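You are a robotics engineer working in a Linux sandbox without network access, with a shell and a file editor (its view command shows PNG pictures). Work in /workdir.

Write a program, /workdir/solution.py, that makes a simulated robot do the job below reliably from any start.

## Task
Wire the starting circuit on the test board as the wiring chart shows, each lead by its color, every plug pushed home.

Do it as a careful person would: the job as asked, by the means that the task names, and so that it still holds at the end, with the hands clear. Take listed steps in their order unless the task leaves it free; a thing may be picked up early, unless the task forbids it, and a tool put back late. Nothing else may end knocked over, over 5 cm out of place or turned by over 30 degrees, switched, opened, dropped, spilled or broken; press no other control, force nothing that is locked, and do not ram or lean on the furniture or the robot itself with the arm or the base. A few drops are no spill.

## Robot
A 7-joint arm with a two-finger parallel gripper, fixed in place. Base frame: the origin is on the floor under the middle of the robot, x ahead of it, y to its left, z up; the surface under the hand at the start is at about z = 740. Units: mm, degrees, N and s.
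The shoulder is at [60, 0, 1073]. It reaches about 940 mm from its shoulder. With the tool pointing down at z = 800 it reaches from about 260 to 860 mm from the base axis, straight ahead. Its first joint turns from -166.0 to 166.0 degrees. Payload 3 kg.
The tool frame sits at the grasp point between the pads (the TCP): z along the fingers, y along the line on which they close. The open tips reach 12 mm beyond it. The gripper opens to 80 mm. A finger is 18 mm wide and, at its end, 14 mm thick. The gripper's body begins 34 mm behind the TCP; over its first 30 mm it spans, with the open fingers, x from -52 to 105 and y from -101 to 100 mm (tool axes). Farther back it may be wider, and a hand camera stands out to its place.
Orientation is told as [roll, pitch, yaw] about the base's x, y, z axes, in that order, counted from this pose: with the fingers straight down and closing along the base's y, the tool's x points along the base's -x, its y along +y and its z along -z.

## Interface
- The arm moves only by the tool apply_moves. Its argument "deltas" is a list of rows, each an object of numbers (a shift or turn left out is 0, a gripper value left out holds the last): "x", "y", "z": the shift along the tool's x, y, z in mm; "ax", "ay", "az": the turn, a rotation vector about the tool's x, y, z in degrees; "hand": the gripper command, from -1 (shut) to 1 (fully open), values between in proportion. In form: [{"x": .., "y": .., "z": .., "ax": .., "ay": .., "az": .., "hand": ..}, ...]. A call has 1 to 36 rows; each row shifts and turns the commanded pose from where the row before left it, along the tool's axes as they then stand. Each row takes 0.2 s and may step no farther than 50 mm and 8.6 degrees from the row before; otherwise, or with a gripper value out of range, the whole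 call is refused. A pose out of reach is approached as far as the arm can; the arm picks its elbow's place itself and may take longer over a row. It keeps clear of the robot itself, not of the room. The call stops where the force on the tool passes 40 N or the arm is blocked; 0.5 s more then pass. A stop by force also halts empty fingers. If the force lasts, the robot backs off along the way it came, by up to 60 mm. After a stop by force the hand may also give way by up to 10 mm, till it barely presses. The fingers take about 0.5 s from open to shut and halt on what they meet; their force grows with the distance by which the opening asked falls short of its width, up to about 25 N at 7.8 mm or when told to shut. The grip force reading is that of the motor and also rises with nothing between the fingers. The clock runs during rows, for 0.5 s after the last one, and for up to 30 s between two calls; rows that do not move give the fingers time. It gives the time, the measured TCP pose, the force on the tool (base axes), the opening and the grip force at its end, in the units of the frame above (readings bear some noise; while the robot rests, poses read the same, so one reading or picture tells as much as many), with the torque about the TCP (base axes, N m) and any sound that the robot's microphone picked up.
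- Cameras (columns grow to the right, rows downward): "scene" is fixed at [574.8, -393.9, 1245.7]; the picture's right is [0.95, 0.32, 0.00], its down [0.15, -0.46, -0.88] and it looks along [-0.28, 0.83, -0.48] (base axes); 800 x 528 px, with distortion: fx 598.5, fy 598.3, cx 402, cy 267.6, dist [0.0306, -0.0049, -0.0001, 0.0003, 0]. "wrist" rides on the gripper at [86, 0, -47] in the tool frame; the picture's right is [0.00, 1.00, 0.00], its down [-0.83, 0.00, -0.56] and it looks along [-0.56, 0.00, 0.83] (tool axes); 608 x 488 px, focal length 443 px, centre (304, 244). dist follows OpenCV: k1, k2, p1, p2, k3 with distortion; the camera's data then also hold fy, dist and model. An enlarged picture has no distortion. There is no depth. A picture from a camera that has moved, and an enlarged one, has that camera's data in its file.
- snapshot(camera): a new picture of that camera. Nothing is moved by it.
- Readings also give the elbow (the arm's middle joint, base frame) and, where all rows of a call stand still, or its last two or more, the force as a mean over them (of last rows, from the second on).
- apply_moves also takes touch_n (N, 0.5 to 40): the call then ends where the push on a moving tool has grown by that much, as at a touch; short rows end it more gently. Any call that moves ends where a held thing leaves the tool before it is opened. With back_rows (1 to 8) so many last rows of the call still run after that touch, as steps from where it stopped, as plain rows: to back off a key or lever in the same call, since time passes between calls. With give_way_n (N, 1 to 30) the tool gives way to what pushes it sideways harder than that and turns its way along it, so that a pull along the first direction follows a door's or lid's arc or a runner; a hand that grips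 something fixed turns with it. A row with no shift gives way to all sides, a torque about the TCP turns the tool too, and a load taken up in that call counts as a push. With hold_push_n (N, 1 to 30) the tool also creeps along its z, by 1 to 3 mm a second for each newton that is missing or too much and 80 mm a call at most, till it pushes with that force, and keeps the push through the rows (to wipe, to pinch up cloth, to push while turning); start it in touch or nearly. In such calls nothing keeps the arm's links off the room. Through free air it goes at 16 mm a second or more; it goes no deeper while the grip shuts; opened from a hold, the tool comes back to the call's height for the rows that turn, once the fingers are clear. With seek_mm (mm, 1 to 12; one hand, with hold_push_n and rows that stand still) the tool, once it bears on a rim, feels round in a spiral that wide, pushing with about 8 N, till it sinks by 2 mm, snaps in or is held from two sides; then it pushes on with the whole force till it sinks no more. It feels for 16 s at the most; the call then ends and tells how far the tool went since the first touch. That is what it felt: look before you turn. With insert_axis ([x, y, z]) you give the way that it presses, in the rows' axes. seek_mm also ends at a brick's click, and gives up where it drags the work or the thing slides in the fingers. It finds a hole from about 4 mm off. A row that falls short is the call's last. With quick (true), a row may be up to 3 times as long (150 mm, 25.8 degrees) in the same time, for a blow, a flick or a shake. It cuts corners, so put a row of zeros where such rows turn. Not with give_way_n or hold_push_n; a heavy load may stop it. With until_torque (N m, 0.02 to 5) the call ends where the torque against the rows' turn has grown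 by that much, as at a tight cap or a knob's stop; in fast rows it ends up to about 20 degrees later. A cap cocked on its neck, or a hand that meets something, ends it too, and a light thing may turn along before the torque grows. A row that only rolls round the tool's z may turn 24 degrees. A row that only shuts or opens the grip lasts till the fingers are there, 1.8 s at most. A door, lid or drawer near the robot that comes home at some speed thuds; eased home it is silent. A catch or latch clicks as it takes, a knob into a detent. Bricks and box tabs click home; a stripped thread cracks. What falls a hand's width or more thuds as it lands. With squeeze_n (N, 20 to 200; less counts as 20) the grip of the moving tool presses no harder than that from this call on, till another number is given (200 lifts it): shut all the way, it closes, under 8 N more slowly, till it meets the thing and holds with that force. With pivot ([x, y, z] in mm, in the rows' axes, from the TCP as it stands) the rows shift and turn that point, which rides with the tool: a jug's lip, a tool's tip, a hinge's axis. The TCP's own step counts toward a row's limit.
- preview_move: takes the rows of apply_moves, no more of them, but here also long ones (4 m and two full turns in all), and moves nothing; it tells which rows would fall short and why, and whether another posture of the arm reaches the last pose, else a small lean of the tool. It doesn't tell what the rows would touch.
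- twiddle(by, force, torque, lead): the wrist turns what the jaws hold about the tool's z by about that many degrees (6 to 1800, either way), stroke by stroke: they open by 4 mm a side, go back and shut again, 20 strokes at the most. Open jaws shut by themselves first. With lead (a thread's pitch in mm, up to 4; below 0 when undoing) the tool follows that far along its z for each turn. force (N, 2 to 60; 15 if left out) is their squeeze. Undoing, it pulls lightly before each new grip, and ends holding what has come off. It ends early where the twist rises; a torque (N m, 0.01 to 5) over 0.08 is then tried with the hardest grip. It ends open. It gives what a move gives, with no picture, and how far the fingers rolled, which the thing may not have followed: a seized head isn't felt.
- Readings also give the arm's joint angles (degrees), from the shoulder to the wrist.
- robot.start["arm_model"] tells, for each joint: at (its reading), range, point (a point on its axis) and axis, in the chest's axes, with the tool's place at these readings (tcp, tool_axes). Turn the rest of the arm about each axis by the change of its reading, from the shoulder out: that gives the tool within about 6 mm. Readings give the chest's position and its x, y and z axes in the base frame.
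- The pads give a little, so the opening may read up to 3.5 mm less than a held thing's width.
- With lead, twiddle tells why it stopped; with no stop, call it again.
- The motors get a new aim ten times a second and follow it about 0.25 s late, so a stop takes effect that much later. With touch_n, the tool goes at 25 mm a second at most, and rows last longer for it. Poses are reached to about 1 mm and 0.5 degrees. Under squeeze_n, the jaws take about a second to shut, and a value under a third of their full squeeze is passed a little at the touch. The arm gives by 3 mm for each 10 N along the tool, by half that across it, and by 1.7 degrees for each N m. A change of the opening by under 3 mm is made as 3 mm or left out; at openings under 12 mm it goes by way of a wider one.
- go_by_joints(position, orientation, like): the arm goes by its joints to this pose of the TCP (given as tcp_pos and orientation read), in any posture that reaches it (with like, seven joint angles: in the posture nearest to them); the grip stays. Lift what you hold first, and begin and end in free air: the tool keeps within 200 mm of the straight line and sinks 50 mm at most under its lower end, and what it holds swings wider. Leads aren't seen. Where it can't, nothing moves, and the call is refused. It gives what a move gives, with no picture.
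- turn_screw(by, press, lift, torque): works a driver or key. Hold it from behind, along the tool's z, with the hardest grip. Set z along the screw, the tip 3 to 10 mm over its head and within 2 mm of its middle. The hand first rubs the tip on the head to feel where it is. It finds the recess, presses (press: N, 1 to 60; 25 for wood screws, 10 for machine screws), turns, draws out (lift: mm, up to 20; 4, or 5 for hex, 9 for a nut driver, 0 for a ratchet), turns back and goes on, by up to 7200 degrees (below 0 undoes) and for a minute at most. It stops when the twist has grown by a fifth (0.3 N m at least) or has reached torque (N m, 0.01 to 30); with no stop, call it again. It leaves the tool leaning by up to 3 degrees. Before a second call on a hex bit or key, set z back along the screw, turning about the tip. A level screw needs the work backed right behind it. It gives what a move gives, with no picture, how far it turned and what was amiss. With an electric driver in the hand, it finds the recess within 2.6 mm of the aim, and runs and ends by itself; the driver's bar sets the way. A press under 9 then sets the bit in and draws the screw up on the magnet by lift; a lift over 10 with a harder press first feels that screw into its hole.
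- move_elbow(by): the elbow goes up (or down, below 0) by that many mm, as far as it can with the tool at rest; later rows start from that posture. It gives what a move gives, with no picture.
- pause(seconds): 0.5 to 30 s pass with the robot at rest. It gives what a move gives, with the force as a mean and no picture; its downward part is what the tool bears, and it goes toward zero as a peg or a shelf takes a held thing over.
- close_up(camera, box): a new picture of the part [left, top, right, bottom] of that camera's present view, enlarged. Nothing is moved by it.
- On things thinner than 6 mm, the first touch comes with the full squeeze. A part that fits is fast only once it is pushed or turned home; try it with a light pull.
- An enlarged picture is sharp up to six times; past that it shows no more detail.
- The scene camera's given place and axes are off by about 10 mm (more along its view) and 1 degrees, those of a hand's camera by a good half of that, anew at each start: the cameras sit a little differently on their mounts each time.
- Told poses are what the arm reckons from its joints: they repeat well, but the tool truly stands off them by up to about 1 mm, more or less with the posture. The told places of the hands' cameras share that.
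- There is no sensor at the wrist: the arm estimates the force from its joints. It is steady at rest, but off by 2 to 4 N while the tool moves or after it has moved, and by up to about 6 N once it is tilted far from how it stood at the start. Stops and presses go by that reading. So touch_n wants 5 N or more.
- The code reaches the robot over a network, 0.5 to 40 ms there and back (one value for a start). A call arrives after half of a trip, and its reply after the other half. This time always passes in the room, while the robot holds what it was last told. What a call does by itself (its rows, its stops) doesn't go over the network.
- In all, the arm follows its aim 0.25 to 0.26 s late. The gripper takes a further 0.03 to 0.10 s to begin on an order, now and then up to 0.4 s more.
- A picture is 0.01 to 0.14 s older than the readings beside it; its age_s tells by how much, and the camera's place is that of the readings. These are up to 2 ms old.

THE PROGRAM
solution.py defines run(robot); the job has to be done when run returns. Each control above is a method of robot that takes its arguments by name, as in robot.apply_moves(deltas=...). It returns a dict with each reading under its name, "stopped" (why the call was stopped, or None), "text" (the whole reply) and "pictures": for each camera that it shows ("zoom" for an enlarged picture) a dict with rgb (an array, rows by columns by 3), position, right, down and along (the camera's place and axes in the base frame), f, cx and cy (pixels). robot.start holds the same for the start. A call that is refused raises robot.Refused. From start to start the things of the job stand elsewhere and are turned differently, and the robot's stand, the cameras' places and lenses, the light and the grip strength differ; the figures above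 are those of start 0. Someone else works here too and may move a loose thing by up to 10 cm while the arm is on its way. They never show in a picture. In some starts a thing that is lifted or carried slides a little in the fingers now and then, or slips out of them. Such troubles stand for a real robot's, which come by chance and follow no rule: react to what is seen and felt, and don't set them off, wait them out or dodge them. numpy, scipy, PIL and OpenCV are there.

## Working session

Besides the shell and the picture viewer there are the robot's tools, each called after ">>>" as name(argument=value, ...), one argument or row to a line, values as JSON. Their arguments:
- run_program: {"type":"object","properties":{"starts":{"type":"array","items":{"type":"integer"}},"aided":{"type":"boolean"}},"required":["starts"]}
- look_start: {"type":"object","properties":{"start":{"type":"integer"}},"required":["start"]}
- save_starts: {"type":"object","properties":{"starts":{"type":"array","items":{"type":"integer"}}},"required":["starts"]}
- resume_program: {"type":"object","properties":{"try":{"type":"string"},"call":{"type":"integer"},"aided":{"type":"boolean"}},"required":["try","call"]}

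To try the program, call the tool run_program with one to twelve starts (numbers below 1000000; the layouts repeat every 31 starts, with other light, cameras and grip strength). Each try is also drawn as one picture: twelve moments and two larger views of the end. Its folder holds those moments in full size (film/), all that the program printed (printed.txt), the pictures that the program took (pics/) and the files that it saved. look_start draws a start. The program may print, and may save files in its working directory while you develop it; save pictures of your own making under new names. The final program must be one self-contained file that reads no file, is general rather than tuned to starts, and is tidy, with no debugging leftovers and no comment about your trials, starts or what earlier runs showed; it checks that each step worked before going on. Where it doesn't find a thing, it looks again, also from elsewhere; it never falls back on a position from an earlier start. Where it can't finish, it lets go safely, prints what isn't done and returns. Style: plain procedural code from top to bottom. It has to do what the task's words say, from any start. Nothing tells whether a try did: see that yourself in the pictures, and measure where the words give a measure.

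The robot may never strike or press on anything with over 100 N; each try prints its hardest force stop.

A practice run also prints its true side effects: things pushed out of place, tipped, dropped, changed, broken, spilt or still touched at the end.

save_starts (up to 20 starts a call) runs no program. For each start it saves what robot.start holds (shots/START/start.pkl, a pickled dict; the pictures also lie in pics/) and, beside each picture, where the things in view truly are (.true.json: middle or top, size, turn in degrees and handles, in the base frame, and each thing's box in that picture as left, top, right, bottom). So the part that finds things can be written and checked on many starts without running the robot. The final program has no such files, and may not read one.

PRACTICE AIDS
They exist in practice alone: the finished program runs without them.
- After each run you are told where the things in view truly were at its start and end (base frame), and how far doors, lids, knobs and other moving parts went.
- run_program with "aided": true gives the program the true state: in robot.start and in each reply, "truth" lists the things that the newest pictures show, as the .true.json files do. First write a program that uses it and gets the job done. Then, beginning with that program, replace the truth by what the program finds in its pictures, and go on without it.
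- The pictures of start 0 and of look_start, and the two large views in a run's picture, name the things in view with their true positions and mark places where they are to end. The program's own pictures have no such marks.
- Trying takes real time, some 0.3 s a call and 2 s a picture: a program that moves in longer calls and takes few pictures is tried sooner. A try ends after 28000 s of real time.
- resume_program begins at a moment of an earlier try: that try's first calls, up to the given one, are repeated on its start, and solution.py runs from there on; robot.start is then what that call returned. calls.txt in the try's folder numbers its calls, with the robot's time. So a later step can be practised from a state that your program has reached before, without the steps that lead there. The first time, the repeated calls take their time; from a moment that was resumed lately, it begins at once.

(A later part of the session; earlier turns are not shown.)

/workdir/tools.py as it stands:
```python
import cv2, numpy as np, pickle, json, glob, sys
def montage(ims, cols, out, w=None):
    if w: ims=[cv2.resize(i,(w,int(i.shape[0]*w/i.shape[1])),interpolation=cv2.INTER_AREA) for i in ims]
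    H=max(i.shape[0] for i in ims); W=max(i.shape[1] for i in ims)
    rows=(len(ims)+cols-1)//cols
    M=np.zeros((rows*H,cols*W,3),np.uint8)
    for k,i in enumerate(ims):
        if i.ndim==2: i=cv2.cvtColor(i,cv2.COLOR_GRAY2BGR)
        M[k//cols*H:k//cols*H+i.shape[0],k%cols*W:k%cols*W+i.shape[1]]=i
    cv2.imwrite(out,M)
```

```bash
cd /workdir && cat src/70_act.py src/90_run.py; cat res.py tr.sh lg.sh sc.py off.py
```

```text
# ---------------------------------------------------------------- taking and laying down

def holding(job):
    return 8.5 < job["reading"]["grip_width"] < 14.5


def settle(job, goal):
    """Moves to goal and takes out what is left of the arm's error."""
    arrived = move(job, goal, step=10)
    for _ in range(2):
        if arrived and np.linalg.norm(goal[0] - tool_pose(job)[0]) > 0.5:
            arrived = move(job, goal)
    return arrived


def two_views(job, pose, opening):
    """Views from a place beside pose and from pose, where the hand then is; None if it cannot get there."""
    sides = [(pose[0] + side * toward(pose[1] + 90) + 20 * UP, *pose[1:]) for side in (-55, 55)]
    if not travel(job, max(sides, key=lambda side: min(room_at(job, fixed_solids(job), *side, opening))), opening=opening):
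        return None
    first = photograph(job)
    return [first, photograph(job)] if move(job, pose) else None


def look_closely(job, colour, plug, pose, opening):
    """Measures a plug from close by; None if it no longer lies there."""
    views = two_views(job, pose, opening)
    if views is None:
        return None
    near = [seen for seen in find_plugs(job, views[1], bench_maps(job, views[1]), colour, plug, 30)
            if np.linalg.norm(seen[:3] - plug[:3]) < 14 and abs(wrap(seen[3] - plug[3])) < 20]
    if not near:
        dbg("take: not seen")  # DBG
        return None
    score, fitted = fit_plug(views, near[0])
    dbg("   close", score, to_board(job["board"], fitted[:3]), wrap(fitted[3] - job["board"][3]), "rise", fitted[4])  # DBG
    if "truth" in job["robot"].start:  # DBG
        T = min((x for x in job["robot"].snapshot(camera="wrist")["truth"] if "plug" in x["name"]), key=lambda x: np.linalg.norm(x["centre"] - fitted[:3]))  # DBG
        dbg("   true ", (T["centre"] - fitted[:3]) @ spin(fitted[3]), T["centre"][2], T.get("tilt"), T.get("foot_top_z"))  # DBG
    fitted[4] *= abs(fitted[4]) > 3
    resting = job["board"][2] + 6 - 0.21 * min(fitted[4], 0)
    fitted[2] = max(resting, fitted[2] - 1)
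    return fitted if score > 0.35 else near[0]


def take(job, colour, plug, turn=None):
    """Grips a plug, leaning or else upright with the given turn; gives the grasp, or None."""
    def grasp_for(plug):
        return leaning_grasp(job, plug) if turn is None else upright_grasp(job, plug, turn)

    opening = 26
    found = look_closely(job, colour, plug, look_pose(grasp_for(plug)), opening)
    if found is None:
        return None
    grasp = grasp_for(found)
    if move(job, raised(grasp, 22)) and move(job, raised(grasp, 5), step=6) and settle(job, grasp):
        set_grip(job, 0)
        if holding(job):
            job["loose"][colour] = [other for other in job["loose"][colour] if np.linalg.norm(other[:3] - plug[:3]) > 8]
            return grasp
        set_grip(job, opening)
    dbg("take: missed", job["reading"]["grip_width"])  # DBG
    shift(job, 40 * UP)
    return None


def take_cable(job, colour):
    """Grips a lead by a clear stretch of its cable; True if the hand then holds it."""
    for stretch, turn in cable_grasps(job, colour):
        views = two_views(job, look_pose(upright_grasp(job, stretch, turn)), 26)
        score, stretch = fit_cable(job, views, colour, stretch) if views else (0.0, None)
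        dbg("cable", score, stretch)  # DBG
        if score > 0.4:
            grasp = np.append(stretch[:2], max(stretch[2] + 7, job["board"][2] + 13)), stretch[3] + turn, 0.0
            if move(job, raised(grasp, 22)) and move(job, grasp, step=5) and 1.5 < set_grip(job, 0) < 8:
                return True
            set_grip(job, 26)
            shift(job, 40 * UP)
    return False


def put_down(job, place):
    """Lowers the held plug to place, or until it bears, and lets go."""
    if move(job, raised(place, 12), step=15):
        move(job, raised(place, 0.5), step=3, touch_n=8)
    set_grip(job, 24)
    shift(job, 50 * UP, step=15)


def shift_plug(job, colour, plug, turn, spot):
    """Lays a plug at another spot of the bench."""
    job["tried"].append(spot[:3])
    start, place = take(job, colour, plug, turn), upright_grasp(job, spot, 180 * round(turn / 180))
    if start is not None:
        line = to_board(job["board"], np.linspace(start[0], place[0], 30))
        height = 130 if inside(PLATE, line, 45).any() else 35
        move(job, raised(start, height), raised(place, height), step=20)
        put_down(job, place)
        job["loose"][colour].append(spot)


def hang(job):
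    """Lifts the held plug till its whole lead hangs clear."""
    position, heading, tilt = tool_state(job)
    swing = swing_of(position, heading, tilt)
    top = np.append(position[:2], job["board"][2] + HANG) - 40 * np.sign(tilt) * toward(heading)
    top[:2] *= min(1.0, 620 / np.linalg.norm(top[:2]))
    return move(job, (position + 50 * UP, heading, tilt), swung(top - (HANG - 250) * UP, swing, 0.2 * tilt), swung(top, swing, 0), step=25)


def lay_lead(job, hover, lane):
    """Lands the hanging plug in a lane and goes on to hover."""
    if not move(job, landing_pose(job, hover, lane), step=22):
        return False
    raise_elbow(job)
    job["reading"] = job["robot"].pause(seconds=1.5)
    return move(job, (np.append(hover[0][:2], job["board"][2] + 170), hover[1], -10), raised(hover, 20), hover, step=15)


def arch(grasp, anchor, hover):
    """Goals from a grasp to above hover, high over the lead's seated plug so that the cable clears the board."""
    root, out = anchor + 40 * UP, (grasp[0] - anchor) * [1, 1, 0]
    radius, swing = TETHER - 35, swing_of(*grasp)
    top = np.append(hover[0][:2], root[2] + np.sqrt(radius ** 2 - np.linalg.norm((hover[0] - anchor)[:2]) ** 2))
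    return [(grasp[0] + 30 * UP - 0.05 * out, *grasp[1:]), swung(root + radius * 0.707 * (out / np.linalg.norm(out) + UP), swing, 15),
            swung(root + radius * UP, swing, 0), (top, hover[1], 0)]


# ---------------------------------------------------------------- plugging in

IN_HAND = [244, 278, 404, 438]


def push(job, home):
    """Pushes the pin down for as long as it goes in, then takes the load off: (snapped, depth reached)."""
    def depth():
        return home[2] + PIN - tool_pose(job)[0][2]

    job["heard"], asked = "", depth()
    for goal, needed in ((4, 1.7), (8, 4), (13, 7.5), (18, 10.5), (20.5, 12), (23, PIN)):
        if goal > asked:
            asked = goal if shift(job, (asked - goal) * UP, step=2) else depth()
            if "snap" in job["heard"] or asked < goal or depth() < needed:
                break
    reached = depth()
    dbg("probe", (tool_pose(job)[0] - home) @ spin(tool_state(job)[1]), "asked", asked, job["heard"], job["reading"]["force"])  # DBG
    shift(job, max(0.0, asked - reached) * UP, step=3)
    return "snap" in job["heard"], reached


def push_home(job, socket, heading, hold):
    """Feels for the hole, each miss ruling out the places near it, and pushes the plug in until it snaps."""
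    home = seat_pose(job, socket, heading, hold)
    along, across = np.meshgrid(np.arange(-9, 6.1, 0.25), np.arange(-3.5, 3.6, 0.25))
    holes = home[0] + along[..., None] * toward(heading) + across[..., None] * toward(heading + 90)
    belief = np.exp(-0.5 * ((along + 0.9) / np.where(along < -0.9, 2.6, 1.9)) ** 2 - 0.5 * (across / 0.6) ** 2)
    for _ in range(8):
        aim = holes.reshape(-1, 3)[cv2.GaussianBlur(belief, (0, 0), 3.5).argmax()]
        if not settle(job, (aim + (PIN + 2.5) * UP, *home[1:])) or not holding(job):
            return False
        snapped, depth = push(job, home[0])
        if not snapped and 5 < depth < PIN - 2:
            # A plug that leans in the fingers jams; let go, the socket sets it straight.
            home = seat_pose(job, socket, heading, NOMINAL_HOLD + [1.5, 0, 0])
            set_grip(job, 18)
            settle(job, raised(home, PIN - depth))
            set_grip(job, 0)
            snapped = holding(job) and push(job, home[0])[0]
        if snapped or depth > 5:
            return snapped
        miss = np.linalg.norm((holes - tool_pose(job)[0])[..., :2], axis=2)
        belief = cv2.GaussianBlur(belief * (0.03 + ramp(miss, 1.0, 2.0)), (0, 0), 1.0)
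        shift(job, max(1.0, depth + 2.5) * UP, step=5)
    return False


def insert(job, socket, heading):
    """From above a socket, sees how the plug sits in the fingers and pushes it home; else it comes back up."""
    score, hold = fit_hold(photograph(job, IN_HAND))
    dbg("hold", score, hold)  # DBG
    dbg_scene(job, "hover " + socket)  # DBG
    if holding(job) and score > 0.55 and hold[0] > 15.5 and push_home(job, socket, heading, hold):
        job["seated"][socket] = heading
        return True
    if not holding(job):
        let_go(job)
    else:
        shift(job, (seat_pose(job, socket, heading, NOMINAL_HOLD, HOVER)[0][2] - tool_pose(job)[0][2]) * UP, step=6)
    return False


def let_go(job):
    """Opens and draws the hand out from under the cable."""
    set_grip(job, 23)
    shift(job, -60 * tool_pose(job)[1][:, 2], step=10)
    position, heading, _ = tool_state(job)
    move(job, (np.append(position[:2], job["board"][2] + CRUISE), heading, -20), step=25)


def lay_aside(job, colour, near):
    """Lays a lead that is held by one plug out on the freest part of the bench."""
    spots = free_spots(job, np.zeros(5))
    solids = fixed_solids(job) + loose_solids(job, np.zeros(5))
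    tails = spots[:, :3] - 170 * np.array([toward(heading) for heading in spots[:, 3]]).reshape(-1, 3)
    cost = np.linalg.norm(spots[:, :3] - near, axis=1) + 1000 * (map_at(job, edge_distances(job), tails)[0] < 60) \
        + 500 * inside(PLATE, to_board(job["board"], tails), 60)
    for index in np.argsort(cost)[:1500]:
        place = leaning_grasp(job, spots[index])
        landing = swung(np.append(tails[index, :2], job["board"][2] + HANG), swing_of(*place), 0)
        if fits(job, solids, place, 8) and posture(job, *landing)[1] > 5:
            hang(job) and move(job, landing, raised(place, 120), step=18)
            put_down(job, raised(place, 3))
            job["loose"][colour] = [spots[index]]
            return
    set_grip(job, 24)


def seat_first(job, colour, plan):
    """Plugs in the held plug of a lead that is free at its other end, and leaves that end in its lane."""
    socket, heading, lane = plan
    dbg("plan", socket, heading - job["board"][3], lane - job["board"][3])  # DBG
    spot = lane_spot(job, socket, lane, LANE)
    job["loose"][colour], job["lane"] = [spot], lane
    if hang(job) and lay_lead(job, seat_pose(job, socket, heading, NOMINAL_HOLD, HOVER), lane) and insert(job, socket, heading):
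        let_go(job)
    elif holding(job):
        lay_aside(job, colour, spot[:3])


def seat_second(job, colour, plug, anchor):
    """Plugs in the free plug of a lead whose other plug is seated; if that fails, lays it back."""
    socket = next(name for name in CHART[colour] if name != anchor)
    values = heading_values(job, socket, job["seated"])
    grasp = take(job, colour, plug) if values else None
    if grasp is None:
        return
    heading = max(values, key=values.get)
    dbg("plan", socket, heading - job["board"][3], values[heading])  # DBG
    hover = seat_pose(job, socket, heading, NOMINAL_HOLD, HOVER)
    way = arch(grasp, from_board(job["board"], SOCKETS[anchor]), hover)
    over = move(job, *way, step=22)
    if over:
        raise_elbow(job)
    if over and move(job, raised(hover, 45), hover, step=22) and insert(job, socket, heading):
        let_go(job)
    elif holding(job):
        move(job, *([raised(hover, 45), *way[::-1]] if over else way[:1]), step=22)
        put_down(job, raised(grasp, 2))
        job["loose"][colour] = [plug]


def unplug(job, socket):
    """Pulls a seated plug out, gripped as it was put in; True if the hand then holds it."""
    seat = seat_pose(job, socket, job["seated"][socket], NOMINAL_HOLD)
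    behind = seat[0] - 60 * attitude(*seat[1:])[:, 2], *seat[1:]
    if travel(job, behind, opening=27) and move(job, seat, step=8):
        set_grip(job, 0)
        if holding(job) and shift(job, HOVER * UP, step=4) and holding(job):
            del job["seated"][socket]
            return True
    let_go(job)
    return False


def wire(job, colour):
    """Plugs in both ends of a lead."""
    job["tried"], stalled = [], 0
    for _ in range(12):
        empty = [name for name in CHART[colour] if name not in job["seated"]]
        if not empty:
            return
        anchor = next((name for name in CHART[colour] if name not in empty), None)
        goal = from_board(job["board"], SOCKETS[empty[0]])
        seen = sorted(survey(job, colour, len(empty)), key=lambda sight: np.linalg.norm(sight[0][:3] - goal))
        dbg("== wire", colour, empty, [way for _, way in seen], "t", job["reading"]["t"])  # DBG
        ready = [plug for plug, blocked in seen if blocked < 15
                 and fits(job, fixed_solids(job) + loose_solids(job, plug), leaning_grasp(job, plug))]
        plans = (plan_shift(job, plug, anchor, goal) for plug, _ in seen)
        stalled = stalled + 1 if anchor else 0
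        if anchor and (stalled > 4 or not seen):
            stalled = 0
            dbg("unplug", anchor)  # DBG
            if unplug(job, anchor):
                job["failed"].append((anchor, job["lane"]))
                seat_first(job, colour, plan_lead(job, colour))
        elif ready and anchor:
            seat_second(job, colour, ready[0], anchor)
        elif ready:
            plan = plan_lead(job, colour)
            if plan and take(job, colour, ready[0]):
                seat_first(job, colour, plan)
        else:
            plan = next(filter(None, plans), None)
            dbg("shift", plan and (plan[1], to_board(job["board"], plan[2][:3]).round().tolist(), round(wrap(plan[2][3] - job["board"][3]))))  # DBG
            if plan:
                shift_plug(job, colour, *plan)
            elif anchor:
                stalled = 4
            elif take_cable(job, colour):
                lay_aside(job, colour, tool_pose(job)[0])
            else:
                return


# ---------------------------------------------------------------- the job

def new_job(robot):
    start = robot.start
    job = {"robot": robot, "reading": start, "heard": "", "mount": np.zeros(6), "seated": {}, "failed": [],
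           "loose": {colour: [] for colour in CHART}, "top": np.zeros(MAP.shape[:2], bool),
           "map": {name: np.zeros(MAP.shape[:2], bool) for name in ("wood", *CHART)}}
    job["shoulder"] = np.add(start["chest position"], start["arm_model"]["point"][0])
    job["limits"] = np.array(start["arm_model"]["range"])
    position, axes = tool_pose(job)
    wrist = start["pictures"]["wrist"]
    job["eye"], job["gaze"] = axes.T @ (wrist["position"] - position), axes.T @ wrist["along"]
    return job


def run(robot):
    job = new_job(robot)
    if not (locate_board(job) and locate_chart(job)):
        print("Nothing is wired: the board or the chart was not found.")
        return
    for station in from_board(job["board"], STATIONS[:3]):
        view = look_down(job, station, 450)
        if view is not None:
            chart_bench(job, view, bench_maps(job, view))
    for colour in CHART:
        wire(job, colour)
    for swing in (-25, 40):  # DBG
        travel(job, viewpoint(job, from_board(job["board"], [0, 0, 50]), 400, swing, 45 if swing < 0 else 55), opening=80) and photograph(job)  # DBG
    look_down(job, job["board"][:3], 450)
    print("Empty:", [name for name in SOCKETS if name not in job["seated"]])
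# res.py RUN : one line per start from the log
import glob,sys,re,collections
for d in sorted(glob.glob(f'runs/{sys.argv[1]}_start*'),key=lambda d:int(d.split('start')[1])):
    L=open(d+'/log.txt').read(); out=[]
    for l in L.split('\n'):
        if l.startswith('== wire'): out.append(' '+l.split()[2][0].upper()+('0' if "] [] t" in l else ''))
        elif l.startswith('probe'): out.append('!' if 'snap' in l else '.' if float(re.findall(r'-?\d+\.\d+',l)[2])>9 else 'j')
        elif l.startswith('shift'): out.append('N' if 'None' in l else 's')
        elif l.startswith('unplug'): out.append('U')
        elif l.startswith('cable'): out.append('c')
        elif l.startswith('take: not'): out.append('?')
        elif l.startswith('take: miss'): out.append('m')
        elif l.startswith('hold') and float(l.split()[1])<=0.55: out.append('h')
        elif l.startswith('   mv'):
            if ' pop' in l: out.append('[pop]')
            if 'thud' in l: out.append('[thud]')
            m=re.search(r'(stopped|fell|left).*',l)
            if m: out.append('['+('F' if 'force' in m[0] else 'lost' if 'leav' in m[0] or 'left' in m[0] or 'held' in m[0] else m[0][:40])+']')
    print(d.split('start')[1].rjust(3),''.join(out),open(d+'/printed.txt').read().strip()[-80:])
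#!/bin/bash
# tr.sh START : log with the truth trace folded into one line per carry
d=$(ls -d runs/*_start$1 | tail -1)
python - $d <<'P'
import sys,re
line=''; last=None
for l in open(sys.argv[1]+'/log.txt'):
    l=l.rstrip()
    if l.startswith('      truth'):
        m=re.match(r' *truth \[(.*), (.*), (.*)\] pitch (.*)',l); a,b,c,p=map(float,m.groups())
        key=(round(a/2),round(c/2),round(p/3))
        if last is None or abs(a-last[0])>1.6 or abs(c-last[1])>1.6 or abs(p-last[2])>2: line+=f' [{pos} {a:.0f},{c:.0f} p{p:.0f}]'; last=(a,c,p)
        continue
    if l.startswith('   mv'):
        m=re.match(r' *mv t=(\S+) n=\d+ \[(.*?), (.*?), (.*?)\] sw (\S+) tilt (\S+)',l); pos=f't{float(m[1]):.0f} z{float(m[4]):.0f} tl{m[6]}'
        if re.search(r'\] *(snap)? *$',l): continue
    if re.match(r'   (pic|plug|scene)|rings',l): continue
    if line: print('     ',line); line=''
    if l.startswith('plan'): last=None
    print(l[:150])
P
#!/bin/bash
# lg.sh START : condensed log of the latest run of that start
d=$(ls -d runs/*_start$1 | tail -1)
grep -v -e '   pic' -e '   plug' -e '   scene' -e '^rings' $d/log.txt | grep -v -E '   mv .*\] *(snap)? *$' | cut -c1-${2:-170}
from tools import *
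d=sorted(glob.glob(f'runs/*_start{sys.argv[1]}'))[-1]
fs=sorted(glob.glob(d+'/s*.jpg'))
if len(sys.argv)>4: fs=[fs[i-1] for i in eval(sys.argv[4]) if i<=len(fs)]
montage([cv2.imread(f) for f in fs],int(sys.argv[2]),'tmp/m1.png',w=int(sys.argv[3]))
from tools import *
from truth import *
import time
for f in sorted(glob.glob('src/*.py')):
    if 'dbg' not in f: exec(open(f).read())
def dbg(*a): print(*[np.round(x, 2).tolist() if isinstance(x, (np.ndarray, float, np.floating)) else x for x in a])
def load(d,n):
    import gzip; raw=open(f'{d}/v{n:03d}.pkl','rb').read(); D=pickle.loads(gzip.decompress(raw) if raw[:2]==b'\x1f\x8b' else raw); D['pic']['rgb']=cv2.imread(f'{d}/v{n:03d}.png')[...,::-1].copy()
    return D
def count(d): return len(glob.glob(d+'/v*.pkl'))
def view_of(D):
    r=D['reading']; return make_view(dict(D['pic'],tool=tool_pose(dict(reading=r)),opening=r['grip_width']),D['job']['mount'])
```

```bash
cd /workdir && ls runs/021_start10 | head -30; ./lg.sh 10 200
```

```text
calls.txt
film
film.png
log.txt
pics
printed.txt
s001.jpg
s002.jpg
s003.jpg
s004.jpg
s005.jpg
s006.jpg
s007.jpg
s008.jpg
s009.jpg
s010.jpg
s011.jpg
s012.jpg
solution.py
v001.pkl
v001.png
v002.pkl
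v002.png
v003.pkl
v003.png
v004.pkl
v004.png
v005.pkl
v005.png
v006.pkl
board 0.8 [300.0, 430.0, 740.0, -45.0]
chart 0.9200000166893005 [501.71, 571.57, 740.33, -47.11]
== wire white ['BRAKE IN', 'KEY S'] [0, 0] t 84.5
   close 0.5 [306.86, -46.75, 5.69] -85.96 rise -2.03
plan BRAKE IN -65.0 20.0
hold 0.75 [19.41, -0.18, -9.5]
probe [0.51, 0.24, -0.35] asked 18     snap [-3.4, -3.0, 13.5]
== wire white ['KEY S'] [0] t 133.4
shift (0, [330.0, 45.0, 6.0], 15)
   close 0.64 [324.44, 58.97, 7.31] 13.61 rise -8.28
== wire white ['KEY S'] [0] t 160.2
   close 0.59 [328.44, 34.81, 6.19] -6.14 rise -0.94
plan KEY S -40.0 15.41
hold 0.7 [19.43, -0.07, -9.5]
probe [0.23, 0.12, -0.17] asked 18     snap [-3.8, -4.5, 10.8]
== wire green ['BLADE OUT', 'SOLENOID COIL'] [0, 0] t 201.9
   close 0.76 [-390.38, -165.53, 5.56] -121.83 rise 0.16
plan SOLENOID COIL 40.0 -20.0
hold 0.75 [19.23, 0.18, -9.5]
probe [0.14, 0.37, 12.94] asked 4   [2.3, -1.9, 5.0]
probe [-2.48, 0.44, 14.04] asked 4   [-3.3, -3.4, 8.3]
probe [-4.55, 0.05, 13.84] asked 4   [-0.6, -3.1, 10.2]
probe [2.02, 0.63, 12.74] asked 4   [-0.9, -1.9, 6.2]
probe [-1.64, 0.01, 13.84] asked 4   [-3.8, -3.2, 8.8]
probe [-6.06, 0.13, 13.84] asked 4   [-1.2, -2.0, 9.2]
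probe [-3.04, -1.21, 13.94] asked 4   [-1.4, -3.4, 8.0]
probe [3.6, -0.11, 13.84] asked 4   [-1.8, -2.8, 8.2]
== wire green ['BLADE OUT', 'SOLENOID COIL'] [0, 0] t 303.3
   close 0.72 [315.77, -12.21, 6.12] -99.64 rise 0.0
plan SOLENOID COIL 40.0 -20.0
hold 0.75 [18.12, -0.15, -9.5]
probe [0.13, 0.13, 0.85] asked 20.5      snap [-1.5, -6.4, 20.0]
== wire green ['BLADE OUT'] [0] t 357.9
   close 0.73 [281.07, -13.23, 6.81] 5.67 rise -7.19
plan BLADE OUT 100.0 12.89
hold 0.76 [17.51, 0.3, -9.5]
probe [-1.04, -0.32, 13.96] asked 4   [1.1, -3.6, 11.2]
probe [-3.47, 0.2, 6.86] asked 13     [-0.8, -4.1, 16.1]
probe [0.24, 0.17, 0.27] asked 18    snap [2.0, -2.9, 14.0]
== wire yellow ['BLADE IN', 'BRAKE OUT'] [0, 0] t 415.7
   close 0.69 [-279.34, -133.52, 5.12] -93.52 rise 0.0
plan BRAKE OUT -65.0 25.0
hold 0.77 [18.59, 0.06, -9.5]
probe [-0.78, 0.07, 0.28] asked 18     snap [-2.5, -2.8, 14.3]
== wire yellow ['BLADE IN'] [0] t 471.3
   close 0.79 [346.46, 59.17, 4.38] 11.86 rise -0.47
plan BLADE IN 85.0 15.35
hold 0.76 [18.63, 0.54, -9.5]
probe [0.78, 0.04, 0.44] asked 18     snap [3.4, 0.2, 10.6]
== wire red ['KEY B', 'BATTERY +'] [0, 0] t 518.3
   close 0.72 [-282.68, -14.52, 4.81] -90.77 rise -0.31
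plan KEY B 110.0 -160.0
hold 0.77 [18.72, 0.33, -9.5]
probe [-0.55, 0.26, -0.15] asked 18     snap [0.2, -6.0, 9.7]
== wire red ['BATTERY +'] [0] t 576.9
   close 0.75 [-382.11, -129.86, 5.81] 175.67 rise 0.62
plan BATTERY + 35.0 15.68
hold 0.77 [19.54, 0.18, -9.5]
probe [-0.63, 0.02, -0.68] asked 18     snap [0.0, -1.4, 6.5]
== wire black ['SOLENOID GND', 'BATTERY -'] [0, 0] t 625.2
shift (0, [225.0, -120.0, 6.0], -135)
   close 0.51 [143.95, -131.93, 5.5] -126.77 rise -2.19
   mv t=644.4 n=4 [225.1, -118.8, 28.9] sw -26 tilt 0 F [0.9, -0.7, -0.5] w 11.0 [46, 17, -9, 159, 32, 5, 7]  stopped in row 3: the force on the tool changed by as much as was asked; the commanded pos
== wire black ['SOLENOID GND', 'BATTERY -'] [0, 0] t 653.2
   close 0.5 [224.5, -119.08, 18.0] -124.77 rise 6.56
plan SOLENOID GND 40.0 -25.0
hold 0.73 [18.93, 0.34, -9.5]
probe [-1.15, -0.13, 14.73] asked 4   [-2.5, -3.4, 9.2]
probe [-4.76, 0.97, 10.33] asked 8    [-5.7, -3.1, 11.8]
probe [0.92, 0.25, 14.73] asked 4   [-3.9, -2.9, 8.9]
probe [-2.34, -0.33, 14.63] asked 4   [-3.4, -3.9, 12.6]
probe [-4.91, 0.36, 10.73] asked 8    [-2.6, -0.8, 11.6]
probe [2.5, -0.5, 14.43] asked 4   [-3.4, -2.6, 7.9]
probe [-2.09, 1.27, 14.73] asked 4   [-3.4, -2.8, 12.6]
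probe [-5.33, 0.47, 12.43] asked 4   [2.3, 0.3, 4.6]
== wire black ['SOLENOID GND', 'BATTERY -'] [0, 0] t 763.3
   close 0.54 [331.84, -32.02, 5.06] -125.02 rise 1.41
plan SOLENOID GND 40.0 -25.0
hold 0.75 [19.26, 0.39, -9.5]
probe [-0.2, 0.5, -0.2] asked 18     snap [0.3, -1.7, 10.2]
== wire black ['BATTERY -'] [0] t 818.9
   close 0.5 [354.26, -69.17, 6.5] -4.08 rise 1.25
plan BATTERY - 35.0 15.67
hold 0.75 [18.13, 0.28, -9.5]
probe [-0.09, -0.33, 14.34] asked 4   [-2.4, -3.1, 10.5]
probe [-3.2, 0.01, 7.14] asked 13     [-0.7, -3.9, 14.8]
probe [0.66, 0.33, 0.07] asked 18    snap [-1.9, -3.9, 9.7]
```

```bash
cd /workdir && ./lg.sh 8 200
```

```text
board 0.77 [410.0, 385.0, 740.0, -45.0]
chart 0.8199999928474426 [575.93, 652.02, 740.36, -29.09]
== wire white ['BRAKE IN', 'KEY S'] [0, 0] t 84.4
   close 0.48 [295.41, -19.81, 4.75] -95.54 rise -1.56
plan BRAKE IN -70.0 20.0
hold 0.76 [19.91, -0.72, -9.5]
probe [-2.01, -0.15, -0.87] asked 18     snap [-1.8, 2.7, 8.7]
== wire white ['KEY S'] [0] t 134.1
   close 0.54 [325.1, 53.35, 7.88] 10.53 rise -8.28
plan KEY S -50.0 15.66
hold 0.67 [17.73, -0.47, -9.5]
probe [-1.9, 0.04, 8.3] asked 13     [-1.8, 3.9, 22.2]
probe [-0.61, 0.72, 0.04] asked 20.5     snap [-2.4, 1.6, 19.9]
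== wire green ['BLADE OUT', 'SOLENOID COIL'] [0, 0] t 185.6
   close 0.72 [-386.99, -187.35, 6.19] -123.97 rise 0.47
plan SOLENOID COIL 80.0 -15.0
hold 0.77 [19.9, -0.2, -9.5]
probe [-0.25, -0.27, -0.16] asked 18     snap [-2.4, -1.0, 11.4]
== wire green ['BLADE OUT'] [1] t 243.3
   close 0.71 [307.73, -17.5, 6.44] 11.53 rise 0.16
plan BLADE OUT 100.0 12.89
hold 0.52 [21.18, -0.36, -9.5]
== wire green ['BLADE OUT'] [0] t 291.0
   close 0.71 [308.6, -24.18, 5.06] 46.59 rise -0.47
plan BLADE OUT 100.0 12.89
hold 0.64 [19.44, 0.33, -9.5]
probe [0.73, -0.13, -0.2] asked 18     snap [1.1, 0.2, 10.3]
== wire yellow ['BLADE IN', 'BRAKE OUT'] [0, 0] t 342.4
shift (0, [-120.0, -150.0, 6.0], 45)
   close 0.83 [-165.45, -139.11, 5.56] -75.35 rise -0.94
== wire yellow ['BLADE IN', 'BRAKE OUT'] [0, 78] t 375.9
   close 0.74 [-116.73, -151.3, 5.88] 8.09 rise -0.78
plan BRAKE OUT -60.0 30.0
hold 0.76 [19.64, -0.66, -9.5]
probe [-0.92, 0.09, -0.4] asked 18     snap [-2.5, 1.5, 12.5]
== wire yellow ['BLADE IN'] [0] t 433.1
   close 0.8 [404.45, 107.05, 5.19] -4.97 rise -0.31
plan BLADE IN 85.0 15.35
hold 0.64 [19.68, -0.26, -9.5]
probe [-0.06, -0.52, 0.46] asked 18     snap [0.3, -0.8, 13.4]
   mv t=470.4 n=5 [-19.4, -6.5, 142.8] sw 172 tilt -33 F [-0.9, 2.1, 0.2] w 23.4 [10, 35, 42, 108, -12, 78, -160] pop stopped in row 4: the force on the tool passed its limit at 50 N (the readings are
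== wire red ['KEY B', 'BATTERY +'] [115, 158] t 480.6
shift None
cable 0.97 [164.28, 595.2, 741.61, 28.88, 0.0]
== wire red ['KEY B', 'BATTERY +'] [92, 0] t 525.6
   close 0.7 [-419.84, -114.97, 5.62] -88.1 rise 0.62
plan KEY B 110.0 -160.0
hold 0.77 [18.73, -0.46, -9.5]
probe [-1.19, 0.03, 13.01] asked 4   [1.1, -1.4, 5.7]
probe [-1.3, -0.91, 0.21] asked 18     snap [0.4, 0.9, 9.4]
== wire red ['BATTERY +'] [0] t 591.3
   close 0.62 [-382.28, -133.45, 7.56] -120.91 rise 1.88
plan BATTERY + 70.0 15.68
hold 0.77 [19.95, -0.2, -9.5]
probe [0.32, -0.53, 0.19] asked 18     snap [1.3, 0.5, 11.4]
== wire black ['SOLENOID GND', 'BATTERY -'] [0, 0] t 638.1
shift (0, [240.0, -135.0, 6.0], -120)
   close 0.48 [139.13, -162.39, 5.62] -115.35 rise -0.31
== wire black ['SOLENOID GND', 'BATTERY -'] [0, 0] t 664.2
shift (0, [270.0, -90.0, 6.0], -120)
   close 0.49 [199.03, -137.79, 4.56] -118.72 rise 5.0
== wire black ['SOLENOID GND', 'BATTERY -'] [0, 0] t 692.8
   close 0.46 [265.35, -152.8, 4.69] -123.85 rise 4.38
plan SOLENOID GND 80.0 -10.0
hold 0.77 [19.15, -0.05, -9.5]
probe [-0.91, -0.1, 12.99] asked 4   [-0.4, -0.5, 8.0]
probe [-2.12, -0.58, 6.79] asked 13     [0.3, 0.4, 14.5]
probe [1.8, -0.35, -0.16] asked 18    snap [-0.5, 1.4, 8.8]
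== wire black ['BATTERY -'] [0] t 764.8
   close 0.47 [339.29, 0.57, 5.88] -11.29 rise 0.94
plan BATTERY - 40.0 15.71
hold 0.77 [19.91, 0.23, -9.5]
probe [0.23, 0.18, 0.23] asked 18     snap [-1.0, 0.3, 11.9]
```

```bash
cd /workdir && grep -n -A14 'hold 0.64 \[19.68' runs/021_start8/log.txt | cut -c1-220; grep -n 'scene' runs/021_start8/log.txt; cat runs/021_start8/calls.txt | sed -n 1,5p; ls runs/021_start8/film
```

```text
387:hold 0.64 [19.68, -0.26, -9.5]
388-   scene 7 hover BLADE IN
389-   mv t=460.8 n=3 [-20.5, -36.3, 79.5] sw 174 tilt -41 F [-0.5, 0.8, 0.0] w 11.4 [15, 42, 37, 106, -15, 80, -158]  
390-   mv t=462.1 n=4 [-20.1, -35.6, 74.2] sw 174 tilt -41 F [0.5, -1.2, 4.4] w 11.4 [15, 43, 37, 106, -16, 80, -158]  
391-   mv t=463.3 n=3 [-19.9, -35.6, 70.2] sw 174 tilt -41 F [1.8, 0.2, 3.1] w 11.4 [15, 44, 37, 106, -16, 80, -158]  
392-   mv t=464.4 n=3 [-20.1, -35.5, 68.2] sw 174 tilt -41 F [0.9, -0.6, 12.2] w 11.4 [16, 44, 37, 106, -16, 80, -158]  
393-   mv t=465.5 n=3 [-19.9, -35.6, 63.6] sw 174 tilt -41 F [0.3, -0.8, 13.4] w 11.4 [16, 44, 36, 106, -16, 79, -158] snap 
394-probe [-0.06, -0.52, 0.46] asked 18     snap [0.3, -0.8, 13.4]
395-   mv t=466.4 n=2 [-19.9, -35.8, 63.6] sw 174 tilt -41 F [1.4, 1.4, 1.6] w 11.4 [16, 44, 37, 106, -16, 79, -158]  
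396-   mv t=467.3 n=1 [-21.0, -36.5, 63.5] sw 174 tilt -41 F [-0.4, 1.1, 1.2] w 23.4 [16, 44, 37, 106, -17, 79, -158]  
397-   mv t=469.3 n=7 [-17.8, 1.9, 108.0] sw 174 tilt -41 F [-0.2, -0.8, -1.4] w 23.4 [17, 45, 37, 97, -15, 87, -159]  
398-   mv t=470.4 n=5 [-19.4, -6.5, 142.8] sw 172 tilt -33 F [-0.9, 2.1, 0.2] w 23.4 [10, 35, 42, 108, -12, 78, -160] pop stopped in row 4: the force on the tool passed its limit at 50 N (the readings are from af
399-   mv t=471.6 n=3 [-19.3, -6.8, 218.6] sw 172 tilt -33 F [0.5, 1.6, 0.0] w 23.4 [10, 28, 44, 105, -9, 87, -159]  
400-   mv t=472.6 n=0 [-19.5, -6.5, 218.9] sw 172 tilt -33 F [-0.3, 2.1, -0.2] w 23.4 [19, 24, 33, 105, -5, 86, -162]  
401-   mv t=478.9 n=29 [-329.8, -41.8, 363.9] sw -32 tilt 30 F [0.1, -0.1, -0.9] w 79.8 [49, 30, 38, 77, 1, 102, 42]  
101:   scene 1 hover BRAKE IN
144:   scene 2 hover KEY S
195:   scene 3 hover SOLENOID COIL
234:   scene 4 hover BLADE OUT
272:   scene 5 hover BLADE OUT
347:   scene 6 hover BRAKE OUT
388:   scene 7 hover BLADE IN
455:   scene 8 hover KEY B
500:   scene 9 hover BATTERY +
595:   scene 10 hover SOLENOID GND
649:   scene 11 hover BATTERY -
1 0.0 s snapshot
2 4.9 s apply_moves
3 7.4 s go_by_joints
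4 8.1 s apply_moves
5 9.1 s pause
00_0s.png
01_33s.png
02_72s.png
03_94s.png
04_141s.png
05_194s.png
06_280s.png
07_389s.png
08_538s.png
09_630s.png
10_736s.png
11_816s.png
```

```bash
cd /workdir && python sc.py 8 2 800 "[6,7,8,9]"
```

```text
(no output)
```

View /workdir/tmp/m1.png

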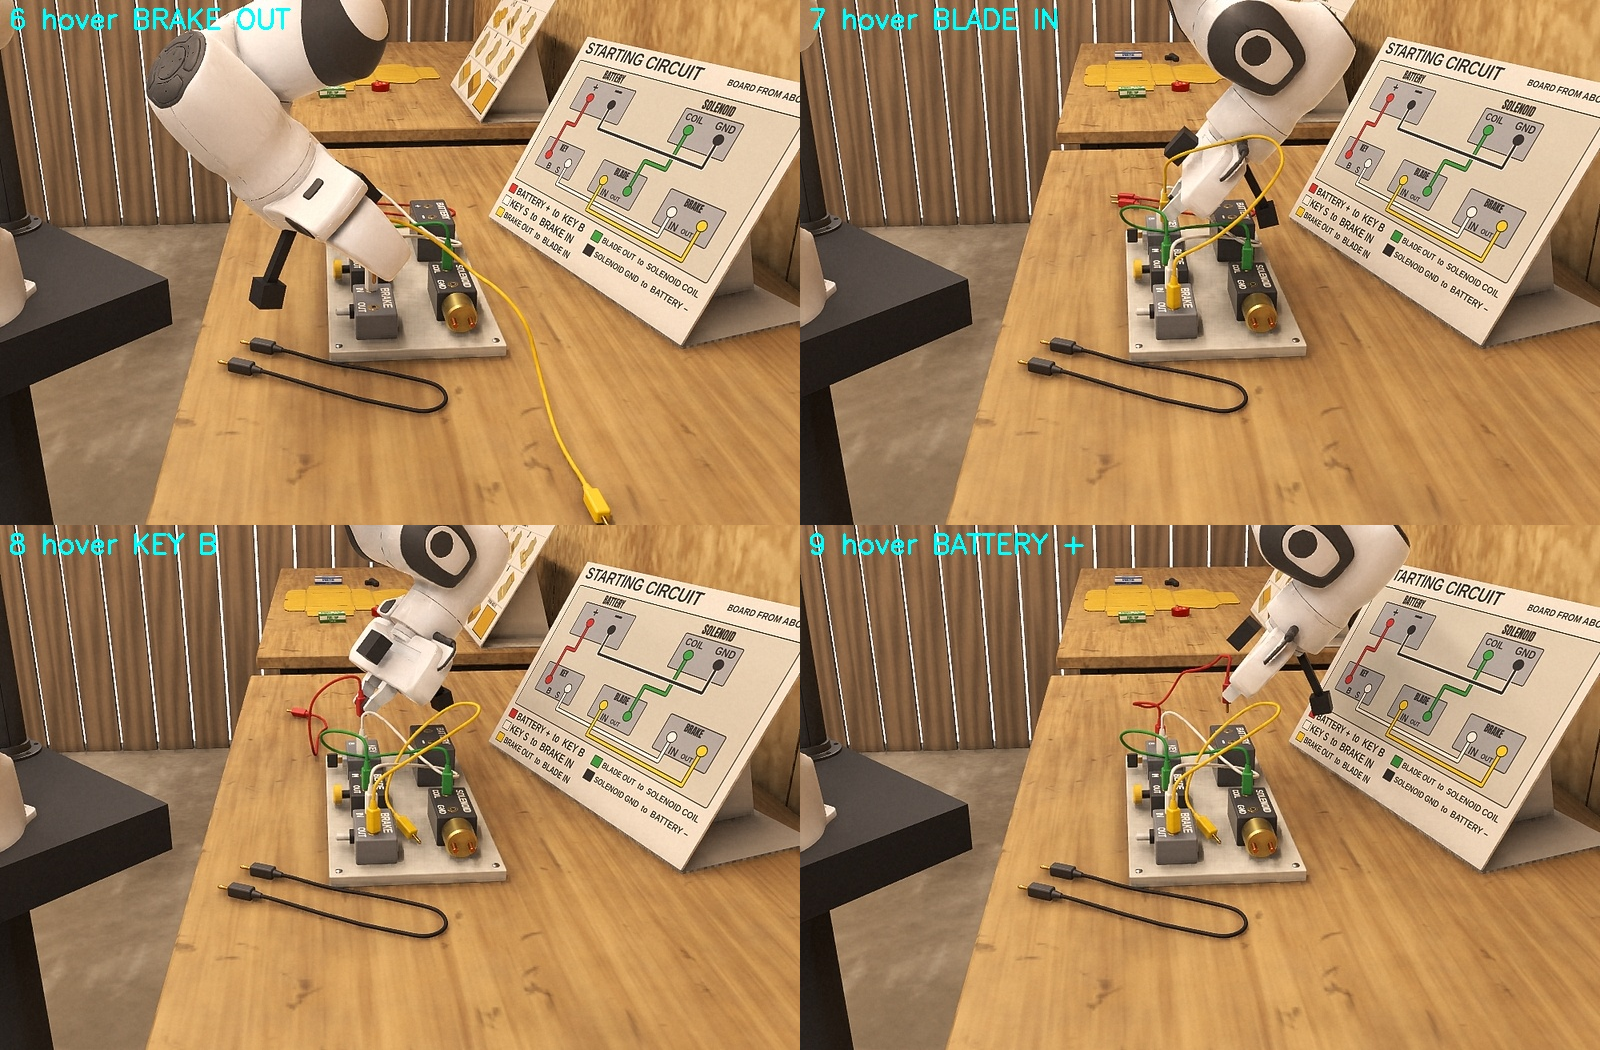

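```bash
cd /workdir && ./lg.sh 9 200 | sed -n 1,60p | cut -c1-170; ./lg.sh 6 | tail -5; ./lg.sh 11 | tail -14
```

```text
board 0.83 [605.0, -60.0, 740.0, -90.0]
chart 0.7099999785423279 [907.04, -163.94, 739.55, -75.89]
== wire white ['BRAKE IN', 'KEY S'] [0, 0] t 80.8
   close 0.63 [366.79, -47.27, 5.5] -63.48 rise -0.31
plan BRAKE IN -70.0 -5.0
hold 0.74 [19.37, 0.97, -9.5]
probe [-0.93, 0.21, 0.08] asked 18     snap [-0.9, 1.9, 15.5]
== wire white ['KEY S'] [0] t 128.4
   close 0.64 [350.62, -73.21, 5.31] -28.11 rise -0.16
plan KEY S -60.0 15.68
hold 0.73 [18.88, 0.26, -9.5]
probe [-1.44, -0.33, 13.67] asked 4   [1.2, 2.0, 11.4]
probe [0.9, -0.3, 13.87] asked 4   [0.2, 1.0, 14.5]
probe [-3.26, -0.08, 3.87] asked 18      [-2.2, -0.8, 21.4]
probe [-0.09, 0.13, 3.85] asked 13  snap [0.8, 0.5, 8.6]
== wire green ['BLADE OUT', 'SOLENOID COIL'] [71, 154] t 183.0
shift None
cable 0.97 [655.34, 329.47, 741.93, 152.25, 0.0]
== wire green ['BLADE OUT', 'SOLENOID COIL'] [56, 0] t 221.7
shift (0, [-345.0, -15.0, 6.0], -105)
   close 0.71 [-315.24, -12.34, 8.31] -101.98 rise -1.72
take: missed 26.0
== wire green ['BLADE OUT', 'SOLENOID COIL'] [48, 0] t 243.1
shift (0, [-315.0, -0.0, 6.0], -105)
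   close 0.72 [-315.03, -13.38, 8.12] -99.11 rise -1.25
take: missed 25.6
== wire green ['BLADE OUT', 'SOLENOID COIL'] [39, 0] t 263.9
shift (0, [-345.0, -45.0, 6.0], -105)
   close 0.73 [-314.98, -13.79, 9.06] -97.17 rise -1.41
take: missed 25.5
== wire green ['BLADE OUT', 'SOLENOID COIL'] [40, 0] t 284.5
shift (0, [-345.0, 15.0, 6.0], -120)
   close 0.73 [-314.85, -14.07, 8.62] -96.86 rise -0.94
take: missed 26.2
== wire green ['BLADE OUT', 'SOLENOID COIL'] [49, 0] t 305.4
shift (0, [-375.0, -15.0, 6.0], -105)
   close 0.74 [-314.43, -14.11, 8.5] -96.54 rise -1.25
take: missed 26.0
== wire green ['BLADE OUT', 'SOLENOID COIL'] [53, 0] t 325.7
shift (0, [-375.0, -45.0, 6.0], -90)
   close 0.78 [-314.52, -14.55, 9.19] -96.29 rise -0.47
take: missed 25.8
== wire green ['BLADE OUT', 'SOLENOID COIL'] [49, 0] t 345.8
shift (0, [-360.0, -75.0, 6.0], -105)
   close 0.77 [-314.18, -14.45, 8.38] -96.11 rise -1.25
take: missed 25.6
== wire green ['BLADE OUT', 'SOLENOID COIL'] [48, 0] t 367.6
shift (0, [-375.0, 15.0, 6.0], -120)
   close 0.77 [-313.81, -14.36, 7.94] -96.23 rise -1.09
== wire green ['BLADE OUT', 'SOLENOID COIL'] [107, 0] t 393.7
shift (0, [-405.0, 15.0, 6.0], -120)
   close 0.67 [-374.63, 14.14, 8.0] -119.73 rise -2.34
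== wire green ['BLADE OUT', 'SOLENOID COIL'] [43, 0] t 419.4
shift (0, [-420.0, -15.0, 6.0], -120)
   close 0.69 [-403.13, 14.42, 8.19] -122.29 rise -1.56
take: missed 26.0
== wire green ['BLADE OUT', 'SOLENOID COIL'] [40, 0] t 442.1
shift (0, [-435.0, 15.0, 6.0], -135)
   close 0.69 [-402.92, 14.33, 8.12] -122.48 rise -1.72
take: missed 26.0
plan BATTERY + 130.0 15.71
hold 0.77 [19.94, -0.62, -9.5]
probe [-0.65, -0.48, -0.26] asked 18     snap [-3.2, -1.9, 14.6]
== wire black ['SOLENOID GND', 'BATTERY -'] [0, 0] t 690.2
shift None
   close 0.71 [-386.06, -131.97, 6.06] 177.84 rise -0.47
plan BATTERY + 90.0 15.81
hold 0.77 [18.65, 0.03, -9.5]
probe [-0.95, 0.49, 0.3] asked 18     snap [-2.3, -0.7, 10.1]
== wire black ['SOLENOID GND', 'BATTERY -'] [0, 0] t 645.0
shift (0, [240.0, -90.0, 6.0], -120)
   close 0.51 [173.35, -134.45, 5.06] -95.04 rise -1.41
   mv t=664.7 n=5 [239.3, -89.3, 28.4] sw -10 tilt 0 F [-0.5, 0.0, 2.1] w 11.2 [56, 20, -18, 152, 38, 10, -14]  stopped in row 3: the force on the tool changed by as much
== wire black ['SOLENOID GND', 'BATTERY -'] [1, 0] t 714.2
shift (162, [225.0, -60.0, 6.0], 105)
   close 0.34 [241.95, -84.81, 10.69] 85.03 rise 3.12
== wire black ['SOLENOID GND', 'BATTERY -'] [32, 191, 0] t 754.8
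shift None
cable 0.65 [408.87, 219.32, 748.34, 32.44, 0.0]
```

```bash
cd /workdir && python - <<'P'
from tools import *
import glob
ims=[]
for s in (6,11,9,10):
    fs=sorted(glob.glob(f'runs/021_start{s}/v*.png'))
    ims+= [cv2.imread(f) for f in fs[-3:]]
montage(ims,3,'tmp/m1.png',w=608)
P
```

```text
(no output)
```

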